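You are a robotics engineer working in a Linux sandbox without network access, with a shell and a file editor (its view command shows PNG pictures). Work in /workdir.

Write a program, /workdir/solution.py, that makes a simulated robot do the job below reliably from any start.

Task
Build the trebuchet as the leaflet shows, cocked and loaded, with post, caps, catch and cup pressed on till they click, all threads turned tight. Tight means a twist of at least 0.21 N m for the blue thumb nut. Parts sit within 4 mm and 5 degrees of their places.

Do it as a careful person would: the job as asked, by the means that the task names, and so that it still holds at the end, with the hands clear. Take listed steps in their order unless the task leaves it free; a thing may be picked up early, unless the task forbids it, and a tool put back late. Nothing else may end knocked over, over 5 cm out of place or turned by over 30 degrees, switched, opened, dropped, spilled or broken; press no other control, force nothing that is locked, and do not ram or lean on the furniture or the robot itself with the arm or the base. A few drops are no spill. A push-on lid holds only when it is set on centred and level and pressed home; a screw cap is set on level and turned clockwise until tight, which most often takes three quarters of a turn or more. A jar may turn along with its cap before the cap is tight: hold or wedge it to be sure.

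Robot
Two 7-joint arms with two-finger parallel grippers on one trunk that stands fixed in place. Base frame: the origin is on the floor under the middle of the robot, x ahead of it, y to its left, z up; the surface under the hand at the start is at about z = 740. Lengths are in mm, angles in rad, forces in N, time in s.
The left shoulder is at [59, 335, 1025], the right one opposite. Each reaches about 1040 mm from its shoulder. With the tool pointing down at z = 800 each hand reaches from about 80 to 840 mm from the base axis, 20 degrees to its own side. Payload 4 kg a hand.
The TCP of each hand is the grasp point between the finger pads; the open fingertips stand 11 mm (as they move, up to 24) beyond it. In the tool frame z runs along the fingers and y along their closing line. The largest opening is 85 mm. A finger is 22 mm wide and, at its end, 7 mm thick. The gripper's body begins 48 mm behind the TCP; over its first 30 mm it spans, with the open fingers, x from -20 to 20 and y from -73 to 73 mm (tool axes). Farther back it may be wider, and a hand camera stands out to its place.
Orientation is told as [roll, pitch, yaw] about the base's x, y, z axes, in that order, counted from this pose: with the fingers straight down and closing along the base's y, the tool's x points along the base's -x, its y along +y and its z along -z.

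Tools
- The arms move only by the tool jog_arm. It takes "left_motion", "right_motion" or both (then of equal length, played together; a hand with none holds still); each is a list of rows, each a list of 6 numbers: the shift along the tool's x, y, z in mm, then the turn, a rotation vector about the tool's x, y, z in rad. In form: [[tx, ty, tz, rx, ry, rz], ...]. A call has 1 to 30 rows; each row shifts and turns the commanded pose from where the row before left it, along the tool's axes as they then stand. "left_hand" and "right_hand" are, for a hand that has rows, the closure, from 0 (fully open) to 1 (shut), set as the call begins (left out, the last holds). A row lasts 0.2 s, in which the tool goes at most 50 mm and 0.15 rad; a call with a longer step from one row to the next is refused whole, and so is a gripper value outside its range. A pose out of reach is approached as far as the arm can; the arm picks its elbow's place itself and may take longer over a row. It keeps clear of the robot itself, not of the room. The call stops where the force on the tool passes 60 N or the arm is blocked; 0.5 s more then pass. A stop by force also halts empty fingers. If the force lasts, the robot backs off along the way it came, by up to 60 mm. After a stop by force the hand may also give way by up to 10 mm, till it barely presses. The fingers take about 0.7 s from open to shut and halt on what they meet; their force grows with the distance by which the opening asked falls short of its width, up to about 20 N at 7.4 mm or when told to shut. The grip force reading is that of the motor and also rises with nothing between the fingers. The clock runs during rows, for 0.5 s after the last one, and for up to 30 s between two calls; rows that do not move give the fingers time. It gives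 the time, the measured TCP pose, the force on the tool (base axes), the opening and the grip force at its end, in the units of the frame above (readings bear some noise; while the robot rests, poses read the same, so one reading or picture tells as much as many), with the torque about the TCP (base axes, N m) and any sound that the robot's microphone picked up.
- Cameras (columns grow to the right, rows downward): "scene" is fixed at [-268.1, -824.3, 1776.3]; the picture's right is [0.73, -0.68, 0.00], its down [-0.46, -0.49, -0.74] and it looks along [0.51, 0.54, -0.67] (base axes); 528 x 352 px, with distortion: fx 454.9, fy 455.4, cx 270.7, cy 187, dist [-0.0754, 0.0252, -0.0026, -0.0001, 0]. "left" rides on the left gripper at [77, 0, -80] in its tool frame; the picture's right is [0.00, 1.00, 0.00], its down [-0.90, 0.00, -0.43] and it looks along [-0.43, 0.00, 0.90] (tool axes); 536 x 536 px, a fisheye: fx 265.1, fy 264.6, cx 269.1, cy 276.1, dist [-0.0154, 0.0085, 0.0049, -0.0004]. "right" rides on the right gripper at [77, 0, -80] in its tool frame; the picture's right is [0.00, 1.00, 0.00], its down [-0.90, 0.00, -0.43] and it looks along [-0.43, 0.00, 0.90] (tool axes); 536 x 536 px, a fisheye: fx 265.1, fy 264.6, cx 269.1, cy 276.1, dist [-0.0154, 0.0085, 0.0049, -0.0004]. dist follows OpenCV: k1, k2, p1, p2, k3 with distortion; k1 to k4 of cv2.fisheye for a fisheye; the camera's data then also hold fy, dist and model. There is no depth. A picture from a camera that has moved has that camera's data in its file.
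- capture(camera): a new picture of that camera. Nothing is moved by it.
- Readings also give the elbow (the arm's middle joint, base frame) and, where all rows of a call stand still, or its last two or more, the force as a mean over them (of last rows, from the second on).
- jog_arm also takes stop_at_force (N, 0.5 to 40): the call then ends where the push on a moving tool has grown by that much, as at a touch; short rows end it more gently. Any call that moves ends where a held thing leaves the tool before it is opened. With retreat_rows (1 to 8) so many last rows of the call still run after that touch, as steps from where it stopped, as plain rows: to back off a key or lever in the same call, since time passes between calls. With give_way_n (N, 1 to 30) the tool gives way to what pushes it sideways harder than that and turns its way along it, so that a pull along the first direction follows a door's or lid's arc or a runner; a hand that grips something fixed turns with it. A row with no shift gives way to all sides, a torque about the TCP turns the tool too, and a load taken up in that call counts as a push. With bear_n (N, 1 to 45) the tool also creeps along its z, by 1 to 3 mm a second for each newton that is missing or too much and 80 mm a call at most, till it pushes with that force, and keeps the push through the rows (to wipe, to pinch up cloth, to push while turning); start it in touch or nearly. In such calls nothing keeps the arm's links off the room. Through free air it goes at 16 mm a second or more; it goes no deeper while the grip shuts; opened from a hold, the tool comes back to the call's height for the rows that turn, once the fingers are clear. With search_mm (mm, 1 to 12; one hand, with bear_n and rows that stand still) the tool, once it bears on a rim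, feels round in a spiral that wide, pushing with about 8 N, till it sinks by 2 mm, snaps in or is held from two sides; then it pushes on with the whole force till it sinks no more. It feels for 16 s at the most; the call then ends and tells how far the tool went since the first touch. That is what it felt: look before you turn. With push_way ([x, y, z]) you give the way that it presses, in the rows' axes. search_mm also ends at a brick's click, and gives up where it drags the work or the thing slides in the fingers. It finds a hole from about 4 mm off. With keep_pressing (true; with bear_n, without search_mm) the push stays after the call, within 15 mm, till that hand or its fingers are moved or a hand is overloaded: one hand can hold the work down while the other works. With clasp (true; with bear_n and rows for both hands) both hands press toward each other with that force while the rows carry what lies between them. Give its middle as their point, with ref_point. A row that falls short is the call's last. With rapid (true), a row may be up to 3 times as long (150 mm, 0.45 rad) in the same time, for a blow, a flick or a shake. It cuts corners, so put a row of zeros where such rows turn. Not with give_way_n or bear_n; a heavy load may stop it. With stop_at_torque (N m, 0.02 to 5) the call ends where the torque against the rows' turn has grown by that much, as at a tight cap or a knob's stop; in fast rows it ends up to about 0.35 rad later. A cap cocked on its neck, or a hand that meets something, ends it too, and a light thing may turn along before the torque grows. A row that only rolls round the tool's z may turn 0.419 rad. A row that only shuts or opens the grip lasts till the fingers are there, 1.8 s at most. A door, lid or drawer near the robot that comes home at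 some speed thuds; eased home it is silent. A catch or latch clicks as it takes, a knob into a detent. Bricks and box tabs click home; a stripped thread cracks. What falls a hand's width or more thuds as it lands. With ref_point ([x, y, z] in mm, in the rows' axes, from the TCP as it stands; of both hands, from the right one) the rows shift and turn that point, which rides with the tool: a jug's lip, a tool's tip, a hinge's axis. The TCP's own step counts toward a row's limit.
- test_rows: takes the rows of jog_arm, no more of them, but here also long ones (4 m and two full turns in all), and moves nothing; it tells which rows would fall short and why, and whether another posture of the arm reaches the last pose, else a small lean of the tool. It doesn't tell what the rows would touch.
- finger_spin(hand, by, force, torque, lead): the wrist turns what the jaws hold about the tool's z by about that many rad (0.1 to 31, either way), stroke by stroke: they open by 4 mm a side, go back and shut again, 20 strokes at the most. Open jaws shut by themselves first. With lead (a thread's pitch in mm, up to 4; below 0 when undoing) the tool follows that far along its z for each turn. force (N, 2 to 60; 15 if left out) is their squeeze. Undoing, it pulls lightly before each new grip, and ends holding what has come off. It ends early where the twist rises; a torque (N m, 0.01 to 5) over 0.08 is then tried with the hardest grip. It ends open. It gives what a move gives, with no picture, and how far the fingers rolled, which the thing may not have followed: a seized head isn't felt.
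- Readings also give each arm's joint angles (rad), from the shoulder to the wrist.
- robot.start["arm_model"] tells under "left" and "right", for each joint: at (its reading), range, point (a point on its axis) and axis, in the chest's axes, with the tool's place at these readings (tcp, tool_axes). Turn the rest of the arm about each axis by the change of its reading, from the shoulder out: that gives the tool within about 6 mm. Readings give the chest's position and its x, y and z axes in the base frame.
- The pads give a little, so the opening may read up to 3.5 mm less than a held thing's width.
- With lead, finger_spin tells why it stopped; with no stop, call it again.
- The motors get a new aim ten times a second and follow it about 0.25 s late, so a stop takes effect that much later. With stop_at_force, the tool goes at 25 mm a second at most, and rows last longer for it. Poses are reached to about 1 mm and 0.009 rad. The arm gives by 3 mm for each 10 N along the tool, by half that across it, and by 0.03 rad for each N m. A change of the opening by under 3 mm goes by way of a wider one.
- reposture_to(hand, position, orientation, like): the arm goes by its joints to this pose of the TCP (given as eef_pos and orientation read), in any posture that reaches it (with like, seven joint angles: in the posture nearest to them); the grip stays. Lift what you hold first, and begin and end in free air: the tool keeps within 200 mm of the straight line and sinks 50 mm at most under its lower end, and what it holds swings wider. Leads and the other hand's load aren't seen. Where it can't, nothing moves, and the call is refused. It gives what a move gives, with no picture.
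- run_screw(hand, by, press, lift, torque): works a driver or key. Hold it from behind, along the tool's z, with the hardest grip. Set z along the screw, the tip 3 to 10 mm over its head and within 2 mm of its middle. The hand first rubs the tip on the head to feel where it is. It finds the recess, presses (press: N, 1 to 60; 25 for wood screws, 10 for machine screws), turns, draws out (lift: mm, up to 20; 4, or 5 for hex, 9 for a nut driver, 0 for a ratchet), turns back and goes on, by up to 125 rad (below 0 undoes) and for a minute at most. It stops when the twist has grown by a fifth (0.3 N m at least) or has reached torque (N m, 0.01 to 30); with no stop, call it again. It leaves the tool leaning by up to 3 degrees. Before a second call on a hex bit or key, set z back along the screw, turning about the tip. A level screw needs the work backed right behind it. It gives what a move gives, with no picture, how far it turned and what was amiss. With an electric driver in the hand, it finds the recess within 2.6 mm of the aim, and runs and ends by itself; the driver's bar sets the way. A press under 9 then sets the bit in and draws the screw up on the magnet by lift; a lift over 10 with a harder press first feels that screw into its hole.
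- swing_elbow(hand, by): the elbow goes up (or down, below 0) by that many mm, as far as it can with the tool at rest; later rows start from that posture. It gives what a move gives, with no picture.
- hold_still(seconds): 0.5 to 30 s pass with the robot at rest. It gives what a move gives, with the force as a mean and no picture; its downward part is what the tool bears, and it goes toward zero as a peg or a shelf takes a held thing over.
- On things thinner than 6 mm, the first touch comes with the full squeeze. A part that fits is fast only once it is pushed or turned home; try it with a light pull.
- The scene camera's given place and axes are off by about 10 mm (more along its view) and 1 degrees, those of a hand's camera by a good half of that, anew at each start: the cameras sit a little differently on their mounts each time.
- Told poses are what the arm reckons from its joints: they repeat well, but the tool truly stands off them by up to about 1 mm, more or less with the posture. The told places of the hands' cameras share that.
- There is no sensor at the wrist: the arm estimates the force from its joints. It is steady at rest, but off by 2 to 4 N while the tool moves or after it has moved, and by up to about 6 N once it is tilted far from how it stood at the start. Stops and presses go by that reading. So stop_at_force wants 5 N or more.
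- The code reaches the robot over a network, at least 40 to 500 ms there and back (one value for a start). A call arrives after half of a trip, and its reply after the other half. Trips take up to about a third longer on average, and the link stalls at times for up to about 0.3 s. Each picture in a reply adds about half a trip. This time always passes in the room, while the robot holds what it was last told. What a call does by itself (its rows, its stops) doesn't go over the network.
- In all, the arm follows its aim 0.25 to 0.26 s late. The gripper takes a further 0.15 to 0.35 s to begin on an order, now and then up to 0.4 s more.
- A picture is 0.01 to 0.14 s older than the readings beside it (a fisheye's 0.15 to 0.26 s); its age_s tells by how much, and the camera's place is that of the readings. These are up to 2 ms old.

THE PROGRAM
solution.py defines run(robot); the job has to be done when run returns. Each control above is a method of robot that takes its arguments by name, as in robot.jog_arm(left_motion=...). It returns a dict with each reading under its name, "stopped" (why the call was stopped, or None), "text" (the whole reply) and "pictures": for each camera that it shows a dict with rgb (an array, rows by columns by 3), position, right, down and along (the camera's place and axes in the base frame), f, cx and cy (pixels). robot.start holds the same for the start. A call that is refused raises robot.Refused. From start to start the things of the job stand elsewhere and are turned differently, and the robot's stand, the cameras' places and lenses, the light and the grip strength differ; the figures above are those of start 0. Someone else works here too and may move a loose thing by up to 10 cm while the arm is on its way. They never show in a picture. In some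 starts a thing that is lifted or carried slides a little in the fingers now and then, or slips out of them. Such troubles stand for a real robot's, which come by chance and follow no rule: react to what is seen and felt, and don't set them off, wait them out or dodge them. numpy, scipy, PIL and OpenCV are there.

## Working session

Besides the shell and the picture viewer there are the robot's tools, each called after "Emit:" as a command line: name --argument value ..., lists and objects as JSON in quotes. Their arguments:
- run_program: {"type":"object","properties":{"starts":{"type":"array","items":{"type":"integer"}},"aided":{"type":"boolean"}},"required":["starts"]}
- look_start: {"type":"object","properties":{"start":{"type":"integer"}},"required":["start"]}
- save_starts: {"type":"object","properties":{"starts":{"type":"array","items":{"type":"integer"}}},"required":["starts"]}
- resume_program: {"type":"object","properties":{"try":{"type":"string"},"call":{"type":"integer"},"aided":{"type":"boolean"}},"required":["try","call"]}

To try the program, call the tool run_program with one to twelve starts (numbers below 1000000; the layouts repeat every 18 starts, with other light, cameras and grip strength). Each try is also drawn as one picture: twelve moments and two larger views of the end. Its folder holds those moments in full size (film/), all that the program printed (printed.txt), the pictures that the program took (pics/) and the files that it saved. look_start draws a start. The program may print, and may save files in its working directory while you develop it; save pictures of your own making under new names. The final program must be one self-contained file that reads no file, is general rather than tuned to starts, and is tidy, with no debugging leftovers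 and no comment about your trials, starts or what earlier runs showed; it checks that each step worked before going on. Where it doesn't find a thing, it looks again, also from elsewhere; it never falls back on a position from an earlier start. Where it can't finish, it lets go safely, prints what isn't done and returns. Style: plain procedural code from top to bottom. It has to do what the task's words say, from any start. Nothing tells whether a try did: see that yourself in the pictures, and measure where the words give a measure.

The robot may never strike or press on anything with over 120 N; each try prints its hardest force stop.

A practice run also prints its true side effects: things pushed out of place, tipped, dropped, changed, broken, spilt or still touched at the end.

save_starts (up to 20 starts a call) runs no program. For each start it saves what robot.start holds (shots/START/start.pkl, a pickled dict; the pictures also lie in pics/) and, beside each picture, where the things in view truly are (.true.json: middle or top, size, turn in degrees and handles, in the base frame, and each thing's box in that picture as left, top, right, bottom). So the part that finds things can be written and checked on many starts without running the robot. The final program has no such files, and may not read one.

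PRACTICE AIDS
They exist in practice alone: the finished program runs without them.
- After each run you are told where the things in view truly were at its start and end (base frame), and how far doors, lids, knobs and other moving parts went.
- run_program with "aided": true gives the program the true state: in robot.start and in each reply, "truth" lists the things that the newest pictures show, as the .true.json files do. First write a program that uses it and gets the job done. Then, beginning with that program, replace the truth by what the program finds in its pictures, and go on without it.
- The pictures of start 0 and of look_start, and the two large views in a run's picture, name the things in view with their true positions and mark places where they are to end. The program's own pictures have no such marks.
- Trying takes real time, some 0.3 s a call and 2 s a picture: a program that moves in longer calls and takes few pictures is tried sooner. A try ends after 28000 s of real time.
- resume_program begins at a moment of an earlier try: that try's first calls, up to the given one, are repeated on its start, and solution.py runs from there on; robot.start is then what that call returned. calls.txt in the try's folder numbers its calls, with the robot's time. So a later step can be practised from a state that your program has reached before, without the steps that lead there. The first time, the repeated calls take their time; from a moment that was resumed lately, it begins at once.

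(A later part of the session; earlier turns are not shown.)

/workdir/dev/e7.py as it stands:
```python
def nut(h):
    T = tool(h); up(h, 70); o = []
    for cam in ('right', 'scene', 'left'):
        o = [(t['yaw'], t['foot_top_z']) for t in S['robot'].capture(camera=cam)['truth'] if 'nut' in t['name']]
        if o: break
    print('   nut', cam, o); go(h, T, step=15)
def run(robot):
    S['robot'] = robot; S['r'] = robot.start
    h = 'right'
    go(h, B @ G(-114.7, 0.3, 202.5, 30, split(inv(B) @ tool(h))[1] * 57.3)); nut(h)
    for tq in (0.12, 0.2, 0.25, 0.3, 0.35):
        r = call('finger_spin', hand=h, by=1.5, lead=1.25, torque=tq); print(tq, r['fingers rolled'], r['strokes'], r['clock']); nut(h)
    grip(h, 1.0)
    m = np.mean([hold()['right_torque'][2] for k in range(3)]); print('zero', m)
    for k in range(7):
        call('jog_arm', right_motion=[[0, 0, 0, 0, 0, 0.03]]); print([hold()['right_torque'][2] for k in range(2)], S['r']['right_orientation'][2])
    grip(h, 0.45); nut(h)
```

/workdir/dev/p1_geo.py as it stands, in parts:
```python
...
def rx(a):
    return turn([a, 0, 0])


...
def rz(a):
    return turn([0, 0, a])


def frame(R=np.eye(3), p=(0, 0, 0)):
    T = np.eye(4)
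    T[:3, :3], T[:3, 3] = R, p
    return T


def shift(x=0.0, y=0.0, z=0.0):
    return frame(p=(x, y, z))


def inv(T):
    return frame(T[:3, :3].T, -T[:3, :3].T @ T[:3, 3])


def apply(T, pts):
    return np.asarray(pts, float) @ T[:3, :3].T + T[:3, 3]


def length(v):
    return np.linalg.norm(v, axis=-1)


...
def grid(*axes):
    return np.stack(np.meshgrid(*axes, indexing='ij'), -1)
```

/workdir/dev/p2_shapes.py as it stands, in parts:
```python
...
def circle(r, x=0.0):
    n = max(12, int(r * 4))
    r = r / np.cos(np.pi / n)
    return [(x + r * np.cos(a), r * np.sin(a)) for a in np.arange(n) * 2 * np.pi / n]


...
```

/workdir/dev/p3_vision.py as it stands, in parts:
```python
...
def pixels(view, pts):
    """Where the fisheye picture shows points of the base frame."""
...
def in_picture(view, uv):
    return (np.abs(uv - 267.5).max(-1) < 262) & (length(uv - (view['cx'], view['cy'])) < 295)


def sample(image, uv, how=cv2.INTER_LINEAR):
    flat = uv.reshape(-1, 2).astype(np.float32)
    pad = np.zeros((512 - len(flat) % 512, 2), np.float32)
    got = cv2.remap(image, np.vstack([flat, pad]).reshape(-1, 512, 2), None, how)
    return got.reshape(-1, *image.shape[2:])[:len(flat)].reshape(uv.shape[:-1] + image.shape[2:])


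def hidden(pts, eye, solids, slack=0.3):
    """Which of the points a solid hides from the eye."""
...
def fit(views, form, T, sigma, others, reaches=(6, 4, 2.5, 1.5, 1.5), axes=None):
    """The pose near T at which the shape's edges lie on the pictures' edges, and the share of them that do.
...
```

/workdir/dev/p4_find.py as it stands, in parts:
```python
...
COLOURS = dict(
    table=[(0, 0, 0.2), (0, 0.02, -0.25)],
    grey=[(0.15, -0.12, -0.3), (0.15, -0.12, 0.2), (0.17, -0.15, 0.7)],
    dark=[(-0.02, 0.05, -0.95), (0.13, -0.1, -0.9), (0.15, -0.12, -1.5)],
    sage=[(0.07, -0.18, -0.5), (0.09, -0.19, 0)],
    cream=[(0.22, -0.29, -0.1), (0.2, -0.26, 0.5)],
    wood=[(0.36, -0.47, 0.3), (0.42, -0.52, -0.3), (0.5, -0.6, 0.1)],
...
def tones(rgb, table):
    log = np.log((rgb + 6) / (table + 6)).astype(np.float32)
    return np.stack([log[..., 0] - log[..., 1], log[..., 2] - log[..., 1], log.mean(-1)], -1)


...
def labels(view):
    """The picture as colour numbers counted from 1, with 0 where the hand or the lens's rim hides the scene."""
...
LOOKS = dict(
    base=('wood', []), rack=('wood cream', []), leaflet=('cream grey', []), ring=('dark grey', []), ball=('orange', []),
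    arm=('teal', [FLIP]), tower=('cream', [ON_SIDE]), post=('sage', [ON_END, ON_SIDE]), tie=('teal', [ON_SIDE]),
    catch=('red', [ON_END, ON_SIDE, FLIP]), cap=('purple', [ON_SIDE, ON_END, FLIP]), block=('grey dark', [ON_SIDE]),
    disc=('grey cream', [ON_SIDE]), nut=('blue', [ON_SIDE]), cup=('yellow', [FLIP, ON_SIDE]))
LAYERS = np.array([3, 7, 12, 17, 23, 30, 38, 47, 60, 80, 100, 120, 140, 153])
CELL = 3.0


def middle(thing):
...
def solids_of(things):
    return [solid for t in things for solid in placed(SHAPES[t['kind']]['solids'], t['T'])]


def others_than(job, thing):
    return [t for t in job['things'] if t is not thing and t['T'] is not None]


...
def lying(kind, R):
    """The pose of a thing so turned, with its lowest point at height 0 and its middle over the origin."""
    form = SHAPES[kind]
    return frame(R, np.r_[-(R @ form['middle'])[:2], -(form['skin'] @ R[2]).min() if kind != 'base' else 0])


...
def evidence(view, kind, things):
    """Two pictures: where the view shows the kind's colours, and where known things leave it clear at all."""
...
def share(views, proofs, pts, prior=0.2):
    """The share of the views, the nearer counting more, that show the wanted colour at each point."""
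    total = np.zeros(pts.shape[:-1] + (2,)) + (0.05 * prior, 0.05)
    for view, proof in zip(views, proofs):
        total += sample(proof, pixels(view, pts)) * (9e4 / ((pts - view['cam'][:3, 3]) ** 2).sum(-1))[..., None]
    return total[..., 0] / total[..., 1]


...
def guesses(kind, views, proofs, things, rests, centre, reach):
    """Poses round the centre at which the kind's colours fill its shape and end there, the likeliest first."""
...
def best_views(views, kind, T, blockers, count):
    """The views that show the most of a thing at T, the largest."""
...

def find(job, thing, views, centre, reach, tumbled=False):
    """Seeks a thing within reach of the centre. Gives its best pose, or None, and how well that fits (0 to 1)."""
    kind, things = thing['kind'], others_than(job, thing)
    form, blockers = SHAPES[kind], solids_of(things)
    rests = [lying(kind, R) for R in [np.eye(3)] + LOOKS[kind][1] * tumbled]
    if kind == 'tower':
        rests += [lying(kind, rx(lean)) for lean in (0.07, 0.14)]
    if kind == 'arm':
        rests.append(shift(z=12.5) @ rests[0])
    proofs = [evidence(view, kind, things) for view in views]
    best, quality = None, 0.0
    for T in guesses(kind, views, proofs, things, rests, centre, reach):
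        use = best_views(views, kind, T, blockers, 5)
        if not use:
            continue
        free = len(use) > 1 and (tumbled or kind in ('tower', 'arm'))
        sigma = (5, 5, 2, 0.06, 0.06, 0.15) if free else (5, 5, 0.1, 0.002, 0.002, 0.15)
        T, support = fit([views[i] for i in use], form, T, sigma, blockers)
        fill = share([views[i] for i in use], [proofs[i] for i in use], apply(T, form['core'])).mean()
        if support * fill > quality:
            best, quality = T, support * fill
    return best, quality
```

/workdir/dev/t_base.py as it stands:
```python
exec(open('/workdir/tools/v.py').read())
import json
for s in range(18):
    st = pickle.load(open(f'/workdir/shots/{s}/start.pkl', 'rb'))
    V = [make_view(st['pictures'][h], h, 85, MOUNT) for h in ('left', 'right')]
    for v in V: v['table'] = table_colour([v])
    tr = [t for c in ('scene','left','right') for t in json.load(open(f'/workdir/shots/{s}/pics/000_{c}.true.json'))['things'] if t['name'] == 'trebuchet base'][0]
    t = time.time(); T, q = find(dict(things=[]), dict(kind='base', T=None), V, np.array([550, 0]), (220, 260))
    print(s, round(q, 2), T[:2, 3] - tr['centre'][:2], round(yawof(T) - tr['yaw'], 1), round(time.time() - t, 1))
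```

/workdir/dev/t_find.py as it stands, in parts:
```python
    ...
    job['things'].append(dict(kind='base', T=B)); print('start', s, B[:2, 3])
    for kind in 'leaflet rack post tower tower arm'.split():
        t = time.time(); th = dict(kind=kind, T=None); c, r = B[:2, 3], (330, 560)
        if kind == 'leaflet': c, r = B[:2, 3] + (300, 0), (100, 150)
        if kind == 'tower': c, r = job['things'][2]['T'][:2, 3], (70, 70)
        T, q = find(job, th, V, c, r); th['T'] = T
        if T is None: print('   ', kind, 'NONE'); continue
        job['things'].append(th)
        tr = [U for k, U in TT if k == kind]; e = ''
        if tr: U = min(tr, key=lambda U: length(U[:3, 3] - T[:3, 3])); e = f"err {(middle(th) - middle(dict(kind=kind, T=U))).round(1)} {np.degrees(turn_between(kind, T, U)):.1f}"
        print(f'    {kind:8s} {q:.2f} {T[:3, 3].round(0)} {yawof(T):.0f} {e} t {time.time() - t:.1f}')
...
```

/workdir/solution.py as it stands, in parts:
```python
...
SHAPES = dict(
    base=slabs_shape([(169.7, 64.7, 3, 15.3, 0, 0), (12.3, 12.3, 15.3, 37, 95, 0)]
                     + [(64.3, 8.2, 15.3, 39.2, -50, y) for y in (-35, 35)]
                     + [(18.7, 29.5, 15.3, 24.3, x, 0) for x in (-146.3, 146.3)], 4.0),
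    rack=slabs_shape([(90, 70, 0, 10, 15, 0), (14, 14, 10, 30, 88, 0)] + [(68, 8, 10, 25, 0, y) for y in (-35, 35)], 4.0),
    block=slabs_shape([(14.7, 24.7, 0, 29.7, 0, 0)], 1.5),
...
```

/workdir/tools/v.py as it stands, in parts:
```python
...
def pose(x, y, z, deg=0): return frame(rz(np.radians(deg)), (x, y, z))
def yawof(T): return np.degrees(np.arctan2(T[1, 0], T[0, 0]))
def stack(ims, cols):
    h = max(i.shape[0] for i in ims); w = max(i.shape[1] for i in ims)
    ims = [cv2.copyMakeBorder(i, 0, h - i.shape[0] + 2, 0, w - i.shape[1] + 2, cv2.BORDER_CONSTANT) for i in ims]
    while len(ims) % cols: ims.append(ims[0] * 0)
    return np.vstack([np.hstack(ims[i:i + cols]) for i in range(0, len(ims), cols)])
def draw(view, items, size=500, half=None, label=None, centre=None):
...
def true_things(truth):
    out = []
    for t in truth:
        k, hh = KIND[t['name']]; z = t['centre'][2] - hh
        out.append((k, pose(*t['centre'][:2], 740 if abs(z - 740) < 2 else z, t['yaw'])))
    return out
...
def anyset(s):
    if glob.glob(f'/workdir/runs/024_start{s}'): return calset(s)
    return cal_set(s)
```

View /workdir/tmp/a.png

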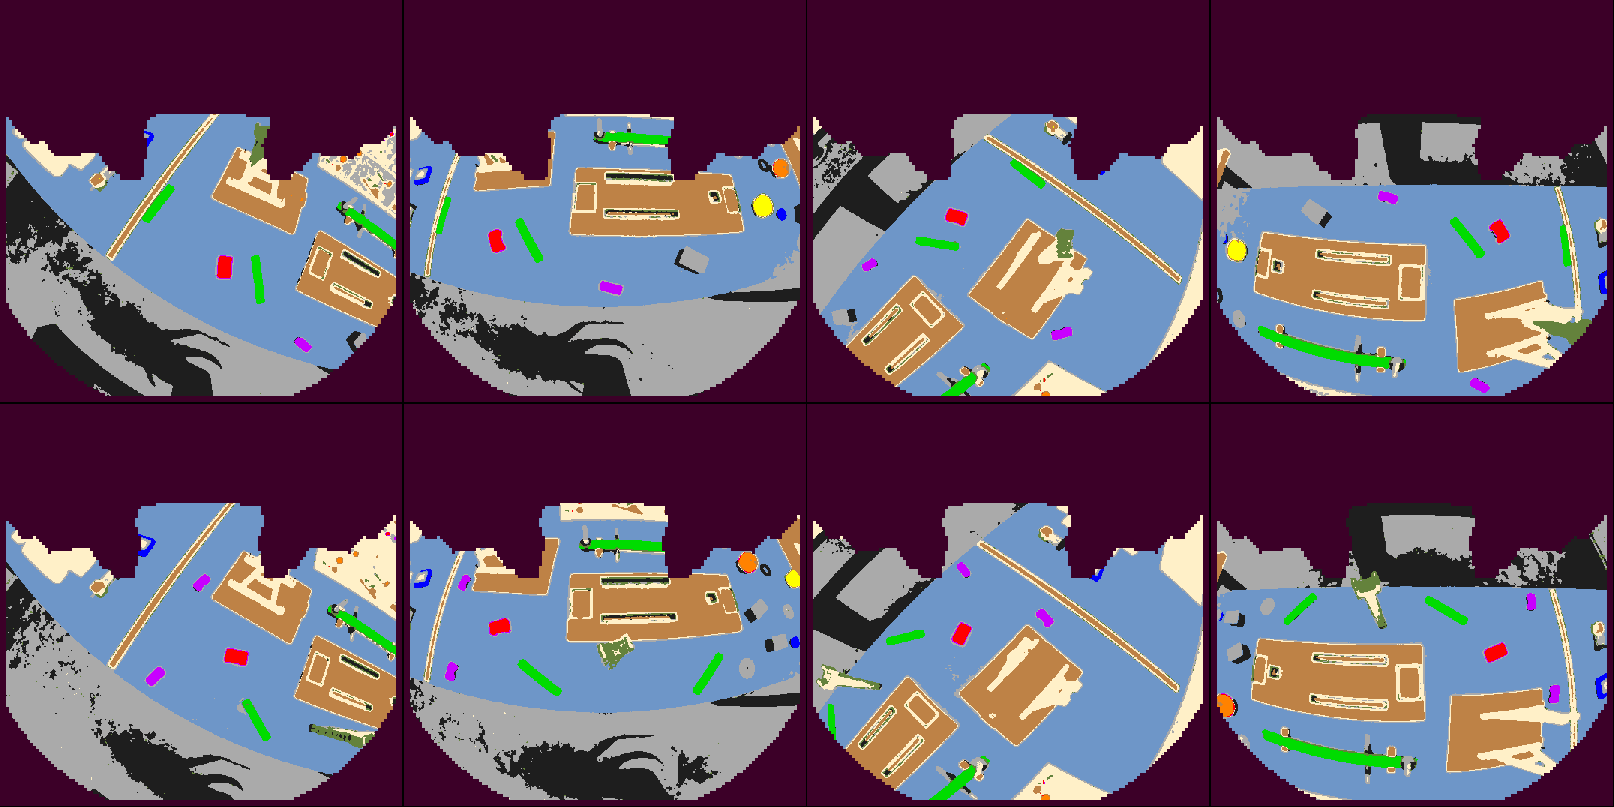

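```bash
cd /workdir; python3 - <<'E'
p=open('dev/p4_find.py').read()
i=p.index("def find(job")
p=p[:i]+'''def judge(job, thing, views, seeds, sigma):
    """Fits a thing from each of the seeds. Gives the best pose, or None, and how well that fits (0 to 1)."""
    kind, things = thing['kind'], others_than(job, thing)
    form, blockers = SHAPES[kind], solids_of(things)
    proofs = [evidence(view, kind, things) for view in views]

    def attempt(T):
        use = best_views(views, kind, T, blockers, 5)
        if not use:
            return None, 0.0
        T, support = fit([views[i] for i in use], form, T, sigma, blockers)
        return T, support * share([views[i] for i in use], [proofs[i] for i in use], apply(T, form['core'])).mean()

    best = max([attempt(T) for T in seeds] + [(None, 0.0)], key=lambda found: found[1])
    if best[0] is not None and form['radius'] > 40:
        best = max([best] + [attempt(best[0] @ shift(d)) for d in (-5, 5)], key=lambda found: found[1])
    return best


def find(job, thing, views, centre, reach, tumbled=False):
    """Seeks a thing by its colours within reach of the centre, as judge does from seeds."""
    kind, things = thing['kind'], others_than(job, thing)
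    rests = [lying(kind, R) for R in [np.eye(3)] + LOOKS[kind][1] * tumbled]
    if kind == 'arm':
        rests = [shift(z=12.5) @ rests[0]] + rests * tumbled
    seeds = guesses(kind, views, [evidence(view, kind, things) for view in views], things, rests, centre, reach)
    if kind == 'leaflet':
        seeds = [T for T in seeds if T[0, 0] > 0.7]
    return judge(job, thing, views, seeds, FREE if len(views) > 1 and (tumbled or kind == 'arm') else FLAT)
'''
p=p.replace("CELL = 3.0\n","CELL = 3.0\nFLAT, FREE = (5, 5, 0.1, 0.002, 0.002, 0.15), (5, 5, 2, 0.06, 0.06, 0.15)\n")
open('dev/p4_find.py','w').write(p)
p=open('dev/t_find.py').read()
p=p.replace("leaflet rack post tower tower arm","leaflet rack tower tower post arm")
p=p.replace("""        if kind == 'tower': c, r = job['things'][2]['T'][:2, 3], (70, 70)
        T, q = find(job, th, V, c, r); th['T'] = T
""","""        if kind == 'tower':
            y = 35 if len(job['things']) == 3 else -35
            T, q = judge(job, th, V, [job['things'][2]['T'] @ frame(rx(a), (0, y, 10)) for a in np.arange(-0.15, 0.16, 0.05)], (1.5,1.5,1,.05,.05,.02))
        else: T, q = find(job, th, V, c, r)
        th['T'] = T
""")
open('dev/t_find.py','w').write(p)
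E
python3 dev/t_find.py 18 23 24 29 32 33
```

```text
start 18 [469.59 -32.52]
    leaflet  0.70 [673. -50. 740.] 2  t 1.7
    rack     0.53 [560. 289. 740.] -102  t 1.7
    tower    0.25 [593. 282. 749.] -103 err [ 1.7  2.8 -0.7] 2.6 t 1.6
    tower    0.30 [526. 297. 752.] -102 err [-1.4  2.7  2. ] 0.8 t 1.7
    post     0.53 [335. 330. 741.] 158 err [-0.2  0.9  0.6] 0.7 t 2.2
    arm      0.41 [606. -51. 747.] -90 err [ 3.5  1.7 -5.7] 1.1 t 2.2
start 23 [ 591.63 -106.29]
    leaflet  0.79 [ 822. -108.  741.] -1  t 1.5
    rack     0.70 [694. 221. 740.] -87  t 1.6
    tower    0.37 [728. 223. 752.] -87 err [-0.  -0.8  1.6] 0.3 t 1.3
    tower    0.41 [659. 220. 751.] -87 err [ 0.8 -0.4  0.8] 0.4 t 1.6
    post     0.16 [695. 262. 750.] 62 err [ 5.4 14.3  0.2] 27.5 t 3.9
    arm      0.43 [ 736. -113.  752.] -92 err [ 0.1 -0.5 -0.2] 1.2 t 3.3
start 24 [644.05  60.1 ]
    leaflet  0.78 [879.  64. 740.] 1  t 2.3
    rack     0.73 [743. 377. 740.] -94  t 2.6
    tower    0.44 [777. 374. 752.] -94 err [-1.2 -0.6  2. ] 0.2 t 2.2
    tower    0.41 [708. 379. 751.] -94 err [0.  0.3 1.1] 0.3 t 2.7
    post     0.59 [536. 158. 740.] 21 err [-0.8 -0.3  0.5] 0.2 t 3.2
    arm      0.48 [778.  75. 753.] -91 err [-0.6  0.5  0.3] 0.4 t 2.5
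start 29 [506.34   0.9 ]
    leaflet  0.70 [733.  15. 740.] 1  t 2.1
    rack     0.62 [589. 346. 740.] -89  t 2.0
    tower    0.36 [624. 346. 750.] -90 err [1.4 1.5 0.1] 0.1 t 1.5
    tower    0.34 [554. 345. 750.] -90 err [1.6 1.1 0.1] 0.6 t 1.8
    post     0.47 [362. 124. 741.] 179 err [0.2 0.1 0.6] 1.6 t 2.3
    arm      0.47 [638.  79. 751.] 90 err [-0.2  0.7 -0.9] 3.4 t 2.2
start 32 [616.23  10.48]
    leaflet  0.75 [832.  33. 740.] 1  t 1.5
    rack     0.68 [611. 366. 740.] -82  t 1.6
    tower    0.40 [646. 371. 751.] -82 err [-0.6  1.   1.2] 0.3 t 1.3
    tower    0.44 [576. 362. 751.] -82 err [-0.9  0.5  1.2] 0.2 t 1.6
    post     0.39 [467. 113. 741.] 56 err [-0.4  0.8  0.6] 0.3 t 2.3
    arm      0.49 [753.  48. 751.] -90 err [ 0.2  0.4 -1.7] 2.3 t 2.2
start 33 [610.88 -82.8 ]
    leaflet  0.76 [830. -59. 741.] 0  t 2.5
    rack     0.70 [626. 285. 740.] -80  t 2.9
    tower    0.42 [661. 291. 751.] -80 err [0.4 0.9 0.9] 0.3 t 3.2
    tower    0.40 [592. 278. 751.] -80 err [0.5 0.4 1.1] 0.3 t 2.5
    post     0.58 [624. 125. 741.] 83 err [0.7 0.8 0.5] 1.6 t 5.0
    arm      0.49 [747. -45. 752.] -88 err [-0.1  0.4 -0.4] 1.2 t 5.1
```

```bash
cd /workdir; sed -i 's/FLAT, FREE = (5, 5, 0.1, 0.002, 0.002, 0.15)/FLAT, FREE = (5, 5, 0.02, 2e-4, 2e-4, 0.15)/' dev/p4_find.py; cat > tmp/t.py <<'E'
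exec(open('/workdir/tools/v.py').read())
V, truth, B = anyset(23); TT = true_things(truth); V = [v for v in V if v['name'][1] not in '56']
job=dict(things=[dict(kind='base',T=B), dict(kind='rack',T=pose(694,221,740,-87))]+[dict(kind=k,T=T) for k,T in TT if k=='tower'])
P=[T for k,T in TT if k=='post'][0]; print(P[:3,3], yawof(P))
th=dict(kind='post',T=None); things=job['things']
G=guesses('post',V,[evidence(v,'post',things) for v in V],things,[lying('post',np.eye(3))],B[:2,3],(330,560))
for T in G+[P]:
    U,q=judge(job,th,V,[T],FLAT); print(T[:3,3],yawof(T).round(),'->',U[:3,3],yawof(U).round(),round(q,2))
bl=solids_of(things); use=best_views(V,'post',P,bl,5); print([V[i]['name'] for i in use])
ims=[draw(V[i],[(SHAPES['post'],P,bl)],size=320) for i in use]+[draw(V[i],[(SHAPES['post'],P,bl)],size=320) for i in (0,1,2,3,5)]
cv2.imwrite('tmp/a.png', stack(ims,5))
E
python3 tmp/t.py
```

```text
[690.  248.  749.7] 35.0
[702.63 274.71 750.  ] 82.0 -> [700.5  266.55 750.  ] 97.0 0.15
[702.63 277.71 750.  ] 7.0 -> [697.08 275.32 750.  ] -17.0 0.12
[702.63 274.71 750.  ] 120.0 -> [702.16 270.08 750.  ] 137.0 0.12
[702.63 271.71 750.  ] 45.0 -> [697.61 262.69 750.  ] 50.0 0.17
[759.63 241.71 750.  ] 158.0 -> [744.31 237.48 750.  ] 178.0 0.02
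[690.63 247.71 750.  ] 0.0 -> [687.56 247.   750.  ] -10.0 0.18
[762.63 241.71 750.  ] 97.0 -> [754.57 233.37 750.  ] 65.0 0.02
[762.63 241.71 750.  ] 60.0 -> [754.87 245.42 750.  ] 49.0 0.02
[765.63 262.71 740.  ] 15.0 -> [758.32 257.59 740.  ] 7.0 0.08
[690.63 301.71 740.  ] 45.0 -> [690.13 295.81 740.  ] 75.0 0.04
[690.  248.  749.7] 35.0 -> [691.11 247.2  749.72] 33.0 0.37
['l3', 'l4', 'l0']
```

View /workdir/tmp/a.png

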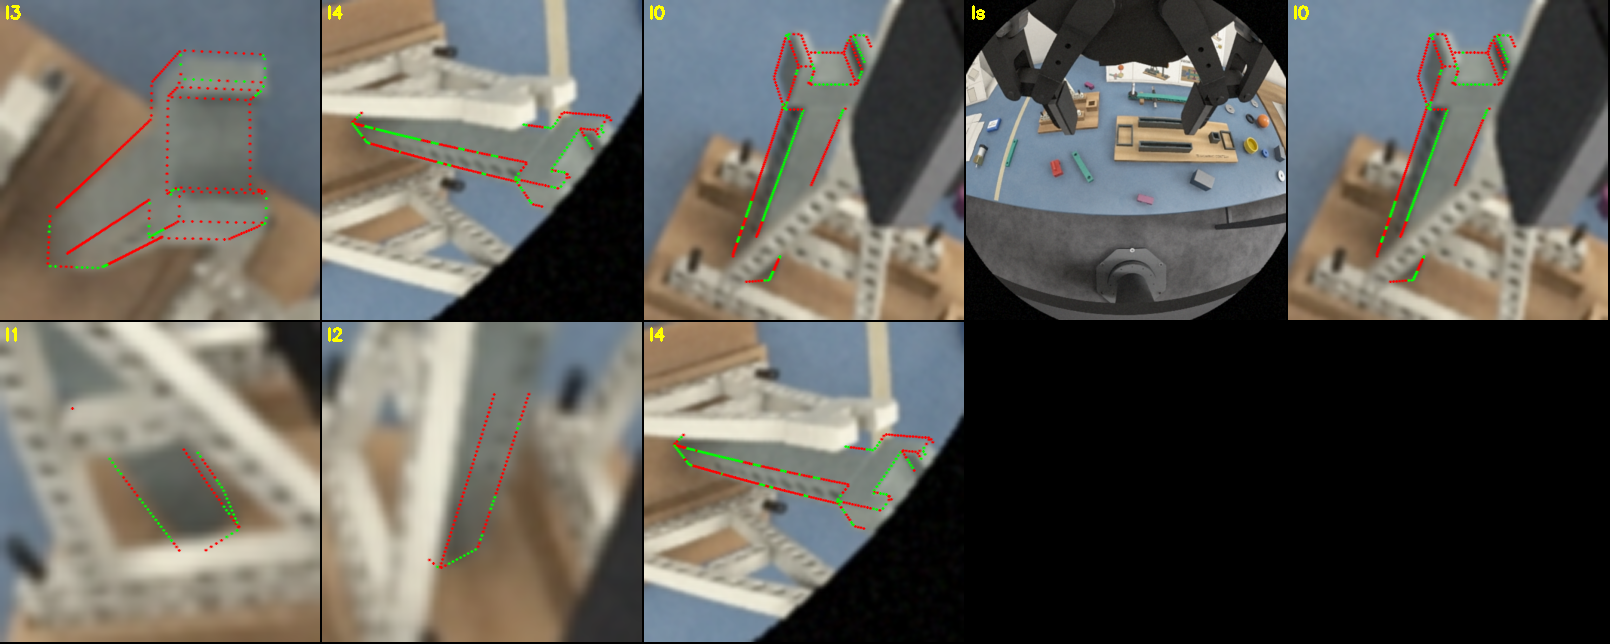

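```bash
cd /workdir; python3 - <<'E'
p=open('dev/p4_find.py').read()
a=p.index("    best = max([attempt(T) for T in seeds]"); b=p.index("def find(job")
p=p[:a]+'''    ranked = sorted([attempt(T) for T in seeds] + [(None, 0.0)], key=lambda found: -found[1])
    best, wide = ranked[0], np.abs(form['skin'][:, :2]).max()
    for T, quality in ranked[:2]:
        for _ in range(2 * (0.1 < quality < 0.55 and quality > 0.6 * best[1])):
            axes = frame(p=apply(T, form['middle']))
            near = [axes @ frame(rz(s * 6 / wide)) @ inv(axes) @ T for s in (-1, 1)]
            U, better = max([attempt(U) for U in near + [T @ shift(s * 5) for s in (-1, 1)]], key=lambda found: found[1])
            if better < quality + 0.02:
                break
            T, quality = U, better
        best = max(best, (T, quality), key=lambda found: found[1])
    return best


'''+p[b:]
open('dev/p4_find.py','w').write(p)
E
cat > tmp/t.py <<'E'
exec(open('/workdir/tools/v.py').read())
acc={}
for s in (18,23,24,29,32,33):
    V, truth, B = anyset(s); TT = true_things(truth); things=[dict(kind=k,T=T) for k,T in TT]
    for v in V:
        lab=labels(v); clear=(lab>0); some=v['soft'][2::4,2::4][lab[2::4,2::4]==1]; table=np.median(some,0) if len(some)>600 else v['table']
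        eye=v['cam'][:3,3]
        for t in things:
            if t['kind'] not in ('post','tower','disc','block'): continue
            pts=apply(t['T'],SHAPES[t['kind']]['core']); 
            if t['kind']=='disc': pts=pts[length(pts[:,:2]-t['T'][:2,3])>10]
            if length(pts.mean(0)-eye)>420: continue
            uv=pixels(v,pts); ok=in_picture(v,uv)&~hidden(pts,eye,solids_of([u for u in things if u is not t and u['kind']!='base'])+v['fingers'])
            ok&=sample(lab,uv,cv2.INTER_NEAREST)>0
            if ok.sum()>10: acc.setdefault((t['kind'],s,v['hand'][0]),[]).append(tones(sample(v['soft'],uv[ok]),table))
im=np.full((800,1600,3),255,np.uint8); col=dict(post=(0,160,0),tower=(0,140,255),disc=(255,0,0),block=(0,0,0))
for (k,s,h),L in acc.items():
    t=np.vstack(L); t=t[np.random.permutation(len(t))[:400]]
    for a in t:
        cv2.circle(im,(int(200+a[0]*1500),int(100-a[1]*1500)),1,col[k],-1); cv2.circle(im,(int(1000+(a[0]+a[1]*0)*1500),int(400-a[2]*350)),1,col[k],-1)
for n in ('grey','dark','sage','cream','table'):
    for a in COLOURS[n]:
        for p in ((int(200+a[0]*1500),int(100-a[1]*1500)),(int(1000+a[0]*1500),int(400-a[2]*350))): cv2.circle(im,p,5,(0,0,255),2); cv2.putText(im,n,p,0,.5,(0,0,255),1)
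cv2.imwrite('tmp/a.png',im)
E
python3 tmp/t.py
```

```text
(no output)
```

View /workdir/tmp/a.png

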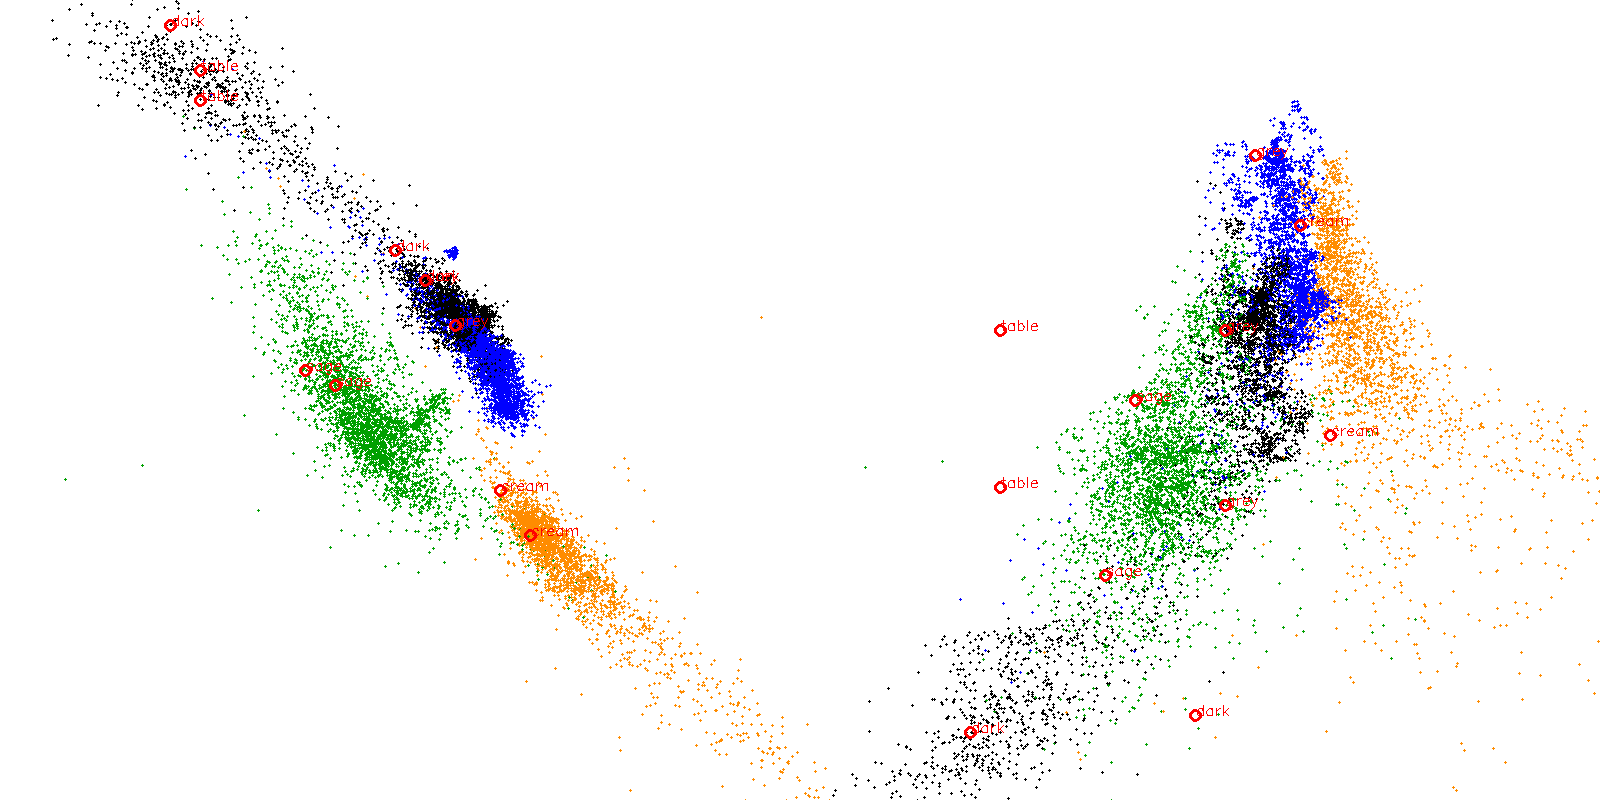

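```bash
cd /workdir; python3 - <<'E'
p=open('dev/p4_find.py').read()
p=p.replace("grey=[(0.15, -0.12, -0.3), (0.15, -0.12, 0.2), (0.17, -0.15, 0.7)]","grey=[(0.16, -0.13, -0.25), (0.18, -0.15, 0.2), (0.19, -0.17, 0.65)]")
p=p.replace("sage=[(0.07, -0.18, -0.5), (0.09, -0.19, 0)]","sage=[(0.07, -0.17, -0.6), (0.11, -0.22, -0.2), (0.13, -0.21, 0.25)]")
p=p.replace("cream=[(0.22, -0.29, -0.1), (0.2, -0.26, 0.5)]","cream=[(0.25, -0.32, -0.05), (0.22, -0.28, 0.5)]")
open('dev/p4_find.py','w').write(p)
E
sed -i "s/'leaflet rack tower tower post arm'/'leaflet rack tower tower post arm ball cup catch cap cap tie tie nut block block disc disc disc ring'/" dev/t_find.py
python3 dev/t_find.py 23 24 > tmp/o1 & python3 dev/t_find.py 29 32 > tmp/o2; wait; paste <(cut -c1-85 tmp/o1) <(cut -c1-85 tmp/o2) | column -t -s$'\t'
```

```text
bash: column: command not found
```

```bash
cd /workdir; cat tmp/o1 tmp/o2 | tr -s ' '
```

```text
start 23 [ 591.63 -106.29]
 leaflet 0.78 [ 823. -108. 740.] -1 t 3.0
 rack 0.69 [694. 221. 740.] -87 t 1.6
 tower 0.35 [728. 223. 752.] -87 err [-0. -0.8 1.6] 0.3 t 5.3
 tower 0.39 [659. 220. 751.] -87 err [ 0.8 -0.4 0.8] 0.4 t 5.3
 post 0.49 [691. 247. 750.] 33 err [ 1.1 -0.9 0.3] 1.6 t 4.4
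 arm 0.43 [ 736. -113. 752.] -92 err [ 0.1 -0.5 -0.2] 1.2 t 5.8
 ball 0.68 [ 676. -471. 739.] 8 err [ 0.1 -1. -1. ] 4.3 t 1.6
 cup 0.85 [ 573. -349. 740.] 0 t 1.1
 catch 0.81 [512. 207. 740.] 115 err [1.3 0. 0. ] 0.4 t 1.6
 cap 0.82 [806. 160. 740.] 49 err [ 1. -0.3 0. ] 0.4 t 1.4
 cap 0.77 [440. -4. 740.] 73 err [ 0.5 -0.5 0. ] 0.1 t 1.2
 tie 0.87 [519. 142. 740.] 35 err [ 0.5 -0.2 -0. ] 0.4 t 1.6
 tie 0.86 [558. 375. 740.] -3 err [ 1.6 -0.7 0. ] 0.4 t 1.2
 nut 0.73 [ 552. -425. 740.] -0 t 0.7
 block 0.76 [ 547. -513. 740.] 71 err [ 0.5 -0.5 -0. ] 0.1 t 1.8
 block 0.63 [ 476. -142. 740.] 150 err [ 0.2 -0.1 0. ] 1.2 t 1.9
 disc 0.81 [ 468. -489. 740.] -0 err [-0.3 0.4 -0. ] 2.2 t 0.9
 disc 0.75 [ 727. -331. 740.] -0 err [-0.7 0.2 0. ] 3.0 t 0.8
 disc 0.75 [ 787. -506. 740.] -0 err [0.2 0.1 0. ] 0.1 t 0.7
 ring 0.54 [ 695. -423. 740.] -0 t 0.8
start 24 [644.05 60.1 ]
 leaflet 0.78 [879. 64. 740.] 1 t 2.4
 rack 0.71 [743. 377. 740.] -93 t 1.5
 tower 0.43 [777. 374. 752.] -94 err [-1.2 -0.7 2. ] 0.3 t 2.4
 tower 0.40 [708. 379. 751.] -94 err [0. 0.2 0.9] 0.4 t 4.0
 post 0.64 [536. 158. 740.] 21 err [-0.8 -0.3 0. ] 0.0 t 3.1
 arm 0.48 [778. 74. 753.] -91 err [-0.6 0.5 0.3] 0.5 t 3.5
 ball 0.70 [ 747. -184. 739.] 8 err [-0.3 0.3 -1. ] 3.2 t 1.4
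 cup 0.92 [ 715. -379. 740.] -0 t 0.9
 catch 0.75 [596. 362. 740.] 17 err [-0.7 0.3 0. ] 0.3 t 1.5
 cap 0.86 [496. 466. 740.] 166 err [-0.5 -0.2 -0. ] 0.5 t 0.9
 cap 0.80 [696. 488. 740.] 168 err [ 0.3 0.1 -0. ] 0.2 t 1.0
 tie 0.84 [509. -19. 740.] 136 err [-0.7 0.9 -0. ] 0.2 t 0.8
 tie 0.81 [511. 275. 740.] 57 err [ 0.3 -0.1 0. ] 0.4 t 0.7
 nut 0.77 [ 537. -298. 740.] -0 t 0.5
 block 0.82 [ 624. -167. 740.] 29 err [-1.4 -0.1 0. ] 0.2 t 1.3
 block 0.78 [ 543. -211. 740.] 4 err [-1.5 0.5 -0. ] 0.1 t 1.5
 disc 0.86 [ 505. -112. 740.] -0 err [-0.9 -0.2 0. ] 3.8 t 0.8
 disc 0.83 [ 820. -138. 740.] -0 err [-1.5 0.7 0. ] 0.1 t 0.8
 disc 0.82 [ 620. -307. 740.] -0 err [-0.8 0. 0. ] 7.0 t 0.8
 ring 0.50 [ 745. -272. 740.] -0 t 1.0
start 29 [506.34 0.9 ]
 leaflet 0.68 [733. 15. 740.] 1 t 3.5
 rack 0.62 [589. 346. 740.] -90 t 2.9
 tower 0.36 [624. 346. 750.] -90 err [1.3 1.5 0.1] 0.1 t 3.3
 tower 0.33 [554. 345. 750.] -90 err [1.6 1.1 0.1] 0.6 t 5.3
 post 0.54 [362. 124. 740.] 179 err [0.1 0.2 0. ] 1.7 t 4.3
 arm 0.47 [638. 79. 751.] 90 err [-0.2 0.7 -0.9] 3.4 t 5.4
 ball 0.89 [ 699. -265. 739.] 7 err [ 0.2 -0.1 -1. ] 1.6 t 1.5
 cup 0.86 [ 375. -170. 740.] 1 t 1.2
 catch 0.70 [367. 347. 740.] 29 err [ 0.8 1.4 -0. ] 1.0 t 1.5
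 cap 0.74 [392. 77. 740.] 163 err [-0.2 0.3 0. ] 0.2 t 1.3
 cap 0.69 [731. 301. 740.] 2 err [ 0.2 1.8 -0. ] 0.6 t 1.8
 tie 0.79 [408. 269. 740.] 167 err [ 0.9 1. -0. ] 0.4 t 1.2
 tie 0.71 [440. 353. 740.] 87 err [0.4 0.8 0. ] 0.4 t 1.3
 nut 0.81 [ 422. -238. 740.] -0 t 0.5
 block 0.72 [346. -18. 740.] -178 err [-0.4 0.2 0. ] 1.2 t 1.2
 block 0.71 [ 437. -357. 740.] 118 err [ 0. 0.6 -0. ] 0.2 t 1.2
 disc 0.82 [ 539. -412. 740.] -0 err [-0.3 1.2 -0. ] 0.2 t 0.6
 disc 0.79 [ 542. -231. 740.] -0 err [-0.5 1.3 -0. ] 6.9 t 0.5
 disc 0.72 [ 625. -157. 740.] 0 err [-0.8 0.6 -0. ] 3.1 t 0.6
 ring 0.43 [ 594. -323. 740.] -0 t 0.8
start 32 [616.23 10.48]
 leaflet 0.73 [832. 33. 740.] 1 t 2.7
 rack 0.68 [611. 366. 740.] -82 t 2.8
 tower 0.40 [646. 371. 751.] -82 err [-0.6 1. 1.2] 0.3 t 2.8
 tower 0.43 [576. 362. 751.] -82 err [-0.9 0.5 1.2] 0.2 t 3.2
 post 0.63 [467. 113. 740.] 56 err [-0.4 0.9 0. ] 0.3 t 2.7
 arm 0.49 [753. 48. 751.] -90 err [ 0.2 0.4 -1.7] 2.3 t 3.0
 ball 0.77 [ 748. -260. 739.] 8 err [ 0.6 -1.1 -1. ] 4.1 t 1.1
 cup 0.84 [ 443. -104. 740.] -1 t 1.1
 catch 0.65 [734. 348. 740.] 66 err [-0. 0.9 0. ] 0.2 t 2.7
 cap 0.80 [495. 165. 740.] 153 err [-0.2 1.2 0. ] 0.1 t 0.9
 cap 0.67 [870. 412. 740.] 159 err [-1.1 0.8 -0. ] 0.2 t 1.3
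 tie 0.88 [480. 339. 740.] 57 err [-0.1 0.6 0. ] 0.5 t 1.0
 tie 0.82 [690. 515. 740.] 155 err [-1.3 0.5 0. ] 0.4 t 1.9
 nut 0.72 [ 628. -325. 740.] 0 t 0.7
 block 0.84 [ 482. -242. 740.] 180 err [ 0.3 -0.2 0. ] 0.0 t 1.9
 block 0.82 [ 596. -213. 740.] 126 err [0.6 0.1 0. ] 0.1 t 2.0
 disc 0.79 [ 744. -351. 740.] 0 err [ 0.1 -1. -0. ] 0.9 t 0.9
 disc 0.75 [504. 57. 740.] -0 err [-0.1 0.8 0. ] 4.1 t 0.8
 disc 0.70 [ 754. -161. 740.] -0 err [ 0.1 -0.4 -0. ] 2.8 t 0.8
 ring 0.38 [ 696. -274. 740.] 0 t 1.5
```

```bash
cd /workdir
cat dev/e5lib.py | cut -c1-220; grep -n "bear_n\|finger_spin" dev/e5.py dev/e6.py dev/e7.py | cut -c1-250; grep -h -i "bear\|search\|felt\|creep" runs/0[12]*/printed.txt | cut -c1-330 | sort | uniq -c | sort -rn | head -12
```

```text
D = np.radians
def P(x, y, z, deg=0): return frame(rz(D(deg)), (x, y, z))
def tip(w): return -33 + np.sqrt(57.5**2 - (w / 2 - 5.7)**2)
B = P(469.97, -33.03, 740, -89.26)
def hold(t=0.5): return call('hold_still', seconds=t)
def rep(h, tag):
    r = S['r']; T = tool(h)
    print(f"{tag}: inB {np.round(apply(inv(B), T[:3,3]),1)} F {r.get(h+'_mean force', r[h+'_force'])} M {r[h+'_torque']} w {r[h+'_opening']} g {r[h+'_grasp_force']} t {r['clock']}")
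    x = [l for l in r['text'].split('\n') if l and not l.startswith(('left_', 'right_', 'chest', 'clock', 'left joints', 'right joints'))]
    if x: print('    >', x)
def level(h, z):
    T = tool(h); l, y = split(T); return go(h, upright([T[0, 3], T[1, 3], z], y))
def over(h, T, z, g=None):
    U = T.copy(); U[2, 3] = z; return go(h, U, grip=g)
def pick(h, T, G, w, z=1010, m=14):
    W = T @ G
    over(h, W, z, max(0, 1 - (w + m) / 85.2)); go(h, shift(z=30) @ W); go(h, W, step=10); grip(h, 1.0); hold(); rep(h, 'gripped')
    Gm = inv(T) @ tool(h)
    go(h, shift(z=30) @ W, step=10); over(h, W, z); rep(h, 'lifted')
    return Gm
def put(h, T, G, name, above, z=1010, force=6):
    W = T @ G
    over(h, W, z); go(h, shift(z=above) @ W); hold(); rep(h, name + ' above, goal ' + str(np.round(apply(inv(B), W[:3, 3]), 1))); snap(h, name + '_a')
    go(h, shift(z=-4) @ W, step=5, stop_at_force=force); rep(h, 'touch')
def press(h, n, rows=8, **kw):
    call('jog_arm', **{h + '_motion': [[0.0] * 6] * rows}, bear_n=n, **kw); rep(h, f'press {n} {kw}')
def leave(h, w, name, z=1010, m=10):
    grip(h, max(0, 1 - (w + m) / 85.2)); rep(h, 'opened'); up(h, 45); snap(h, name + '_z'); rise(h, z)
def park(h): go(h, upright([330, 450 * SIDE[h], 1060], D(40 * SIDE[h])))
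def G(x, y, ztip, w, yaw): return upright((x, y, ztip + tip(w)), D(yaw))
HH = {'ballast block': 15, 'tower frame': 80, 'cross tie': 4.6, 'throwing arm': 26.8, 'counterweight disc': 4.5, 'contest ball': 26, 'bearing cap': 7.4, 'catch post': 77.3, 'arm catch': 14.3, 'blue thumb nut': 7, 'throwi
def tr(name, near, cam='scene', say=True):
    t = [t for t in S['robot'].capture(camera=cam)['truth'] if t['name'] == name]
    if not t: print('   not seen', name); return None
    t = min(t, key=lambda t: np.linalg.norm(np.array(t['centre']) - near))
    if say: print('   truth', name, t['centre'], 'inB', np.round(apply(inv(B), t['centre']), 1), t['size'], 'yaw', t['yaw'], 'tilt', t['tilt'], t['foot_top_z'])
    return t
def slid(h, name, g):
    T = tool(h) @ inv(g); c = apply(T, (0, 0, HH[name])); t = tr(name, c, h)
    if t is None: return g
    d = np.array(t['centre']) - c; print('   slid', d.round(1))
    return g if np.linalg.norm(d) < 2.5 else inv(shift(*d) @ T) @ tool(h)
def fresh(name, T, cam):
    c = apply(T, (0, 0, HH[name])); t = tr(name, c, cam, False)
    if t is None or np.linalg.norm(np.array(t['centre']) - c) < 2.5: return T
    print('   moved', name, t); return P(*t['centre'][:2], T[2, 3], t['yaw'])
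def pick2(h, name, T, G, w, z=1010, m=14):
    for k in range(3):
        over(h, T @ G, z, max(0, 1 - (w + m) / 85.2)); go(h, shift(z=40) @ T @ G); T = fresh(name, T, h); W = T @ G
        go(h, shift(z=40) @ W); go(h, W, step=10); grip(h, 1.0); hold(); rep(h, 'gripped ' + name)
        g = inv(T) @ tool(h)
        go(h, shift(z=20) @ W, step=2.5); rep(h, 'lifted'); over(h, W, z); rep(h, 'up')
        if S['r'][h + '_opening'] > 2: return slid(h, name, g)
def put2(h, name, T, g, tag, above, z=1010, force=6):
    over(h, T @ g, z); g = slid(h, name, g); put(h, T, g, tag, above, z, force); slid(h, name, g); return g
def allt(tag=''):
    seen = {}
    for cam in ('scene', 'right', 'left'):
        for t in S['robot'].capture(camera=cam)['truth']:
            c = apply(inv(B), t['centre'])
            if abs(c[0]) < 175 and abs(c[1]) < 66 and c[2] > 60: seen[t['name'].split()[-1], round(c[1] / 35), round(c[2] / 4)] = f"{t['name'].split()[-1]} {np.round(c).astype(int)} {[int(v - 740) for v in t['foot_top_z'
    print('   ', tag, '; '.join(seen[k] for k in sorted(seen)))
def heard():
    for l in S['r']['text'].split('\n'):
        if 'heard' in l: print('   ', l)
def dz(h, d, n=1, **kw):
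    r = call('jog_arm', **{h + '_motion': [[0, 0, -d / n, 0, 0, 0]] * n}, **kw)
    print(f"  dz {d}: z {r[h + '_eef_pos'][2] - 740:.1f} F {r[h + '_force']}"); return r
dev/e7.py:12:        r = call('finger_spin', hand=h, by=1.5, lead=1.25, torque=tq); print(tq, r['fingers rolled'], r['strokes'], r['clock']); nut(h)
      2    truth bearing cap [434.0, 17.0, 914.0] inB [-50.5 -35.3 174. ] [35.0, 15.0, 15.0] yaw -89.0 tilt 0 [906.0, 921.0]
      1 gripped bearing cap: inB [-452.1  115.2   26.8] F [0.79, 1.1, 0.46] M [-0.27, 0.01, -0.03] w 14.8 g 20.5 t 262.2
      1 gripped bearing cap: inB [-452.1  113.7   27.9] F [-0.26, 0.75, 0.11] M [-0.15, -0.11, -0.05] w 14.8 g 19.9 t 264.8
      1 gripped bearing cap: inB [ -90.  -154.    27.4] F [2.34, -0.05, -1.9] M [-0.09, 0.2, 0.01] w 14.5 g 19.3 t 236.2
      1 gripped bearing cap: inB [ -89.3 -154.3   26.9] F [0.23, 0.13, -2.1] M [-0.12, 0.08, -0.04] w 14.8 g 20.0 t 234.4
      1    truth bearing cap [579.0, 421.0, 991.0] inB [-452.6  114.9  251. ] [35.0, 15.0, 15.0] yaw -17.0 tilt 1 [983.0, 998.0]
      1    truth bearing cap [579.0, 420.0, 990.0] inB [-451.6  114.9  250. ] [35.0, 15.0, 15.0] yaw -17.0 tilt 0 [982.0, 997.0]
      1    truth bearing cap [505.0, 17.0, 991.0] inB [-49.6  35.7 251. ] [35.0, 15.0, 15.0] yaw 91.0 tilt 1 [983.0, 998.0]
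      1    truth bearing cap [505.0, 17.0, 915.0] inB [-49.6  35.7 175. ] [35.0, 15.0, 15.0] yaw 91.0 tilt 1 [907.0, 923.0]
      1    truth bearing cap [505.0, 17.0, 914.0] inB [-49.6  35.7 174. ] [35.0, 15.0, 15.0] yaw 91.0 tilt 0 [906.0, 922.0]
      1    truth bearing cap [504.0, 18.0, 914.0] inB [-50.6  34.7 174. ] [35.0, 15.0, 15.0] yaw 92.0 tilt 0 [906.0, 921.0]
      1    truth bearing cap [504.0, 18.0, 914.0] inB [-50.6  34.7 174. ] [35.0, 15.0, 15.0] yaw 91.0 tilt 0 [906.0, 921.0]
```

```bash
cd /workdir; cat > tmp/t.py <<'E'
exec(open('/workdir/tools/v.py').read())
ims=[]
for s in (24,29):
    V, truth, B = anyset(s); TT = true_things(truth); A=[T for k,T in TT if k=='arm'][0]
    A, q = judge(dict(things=[]), dict(kind='arm',T=None), V, [A], FREE)
    A=pose(*A[:2,3],740,yawof(A))
    for v in [V[i] for i in best_views(V,'arm',A,[],2)]:
        xy=grid(np.arange(-60,60,0.4),np.arange(-160,160,0.4),[12.5])[:,:,0][...,[1,0,2]]
        im=sample(v['soft'],pixels(v,apply(A,xy))).clip(0,255).astype(np.uint8)[...,::-1].copy()
        for x in range(-150,151,10): cv2.line(im,(int((x+160)/.4),0),(int((x+160)/.4),20 if x%50==0 else 8),(0,0,255))
        for y in range(-50,51,10): cv2.line(im,(0,int((y+60)/.4)),(20 if y==0 else 8,int((y+60)/.4)),(0,0,255))
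        ims.append(im)
cv2.imwrite('tmp/a.png', stack(ims,2))
E
python3 tmp/t.py
```

```text
(no output)
```

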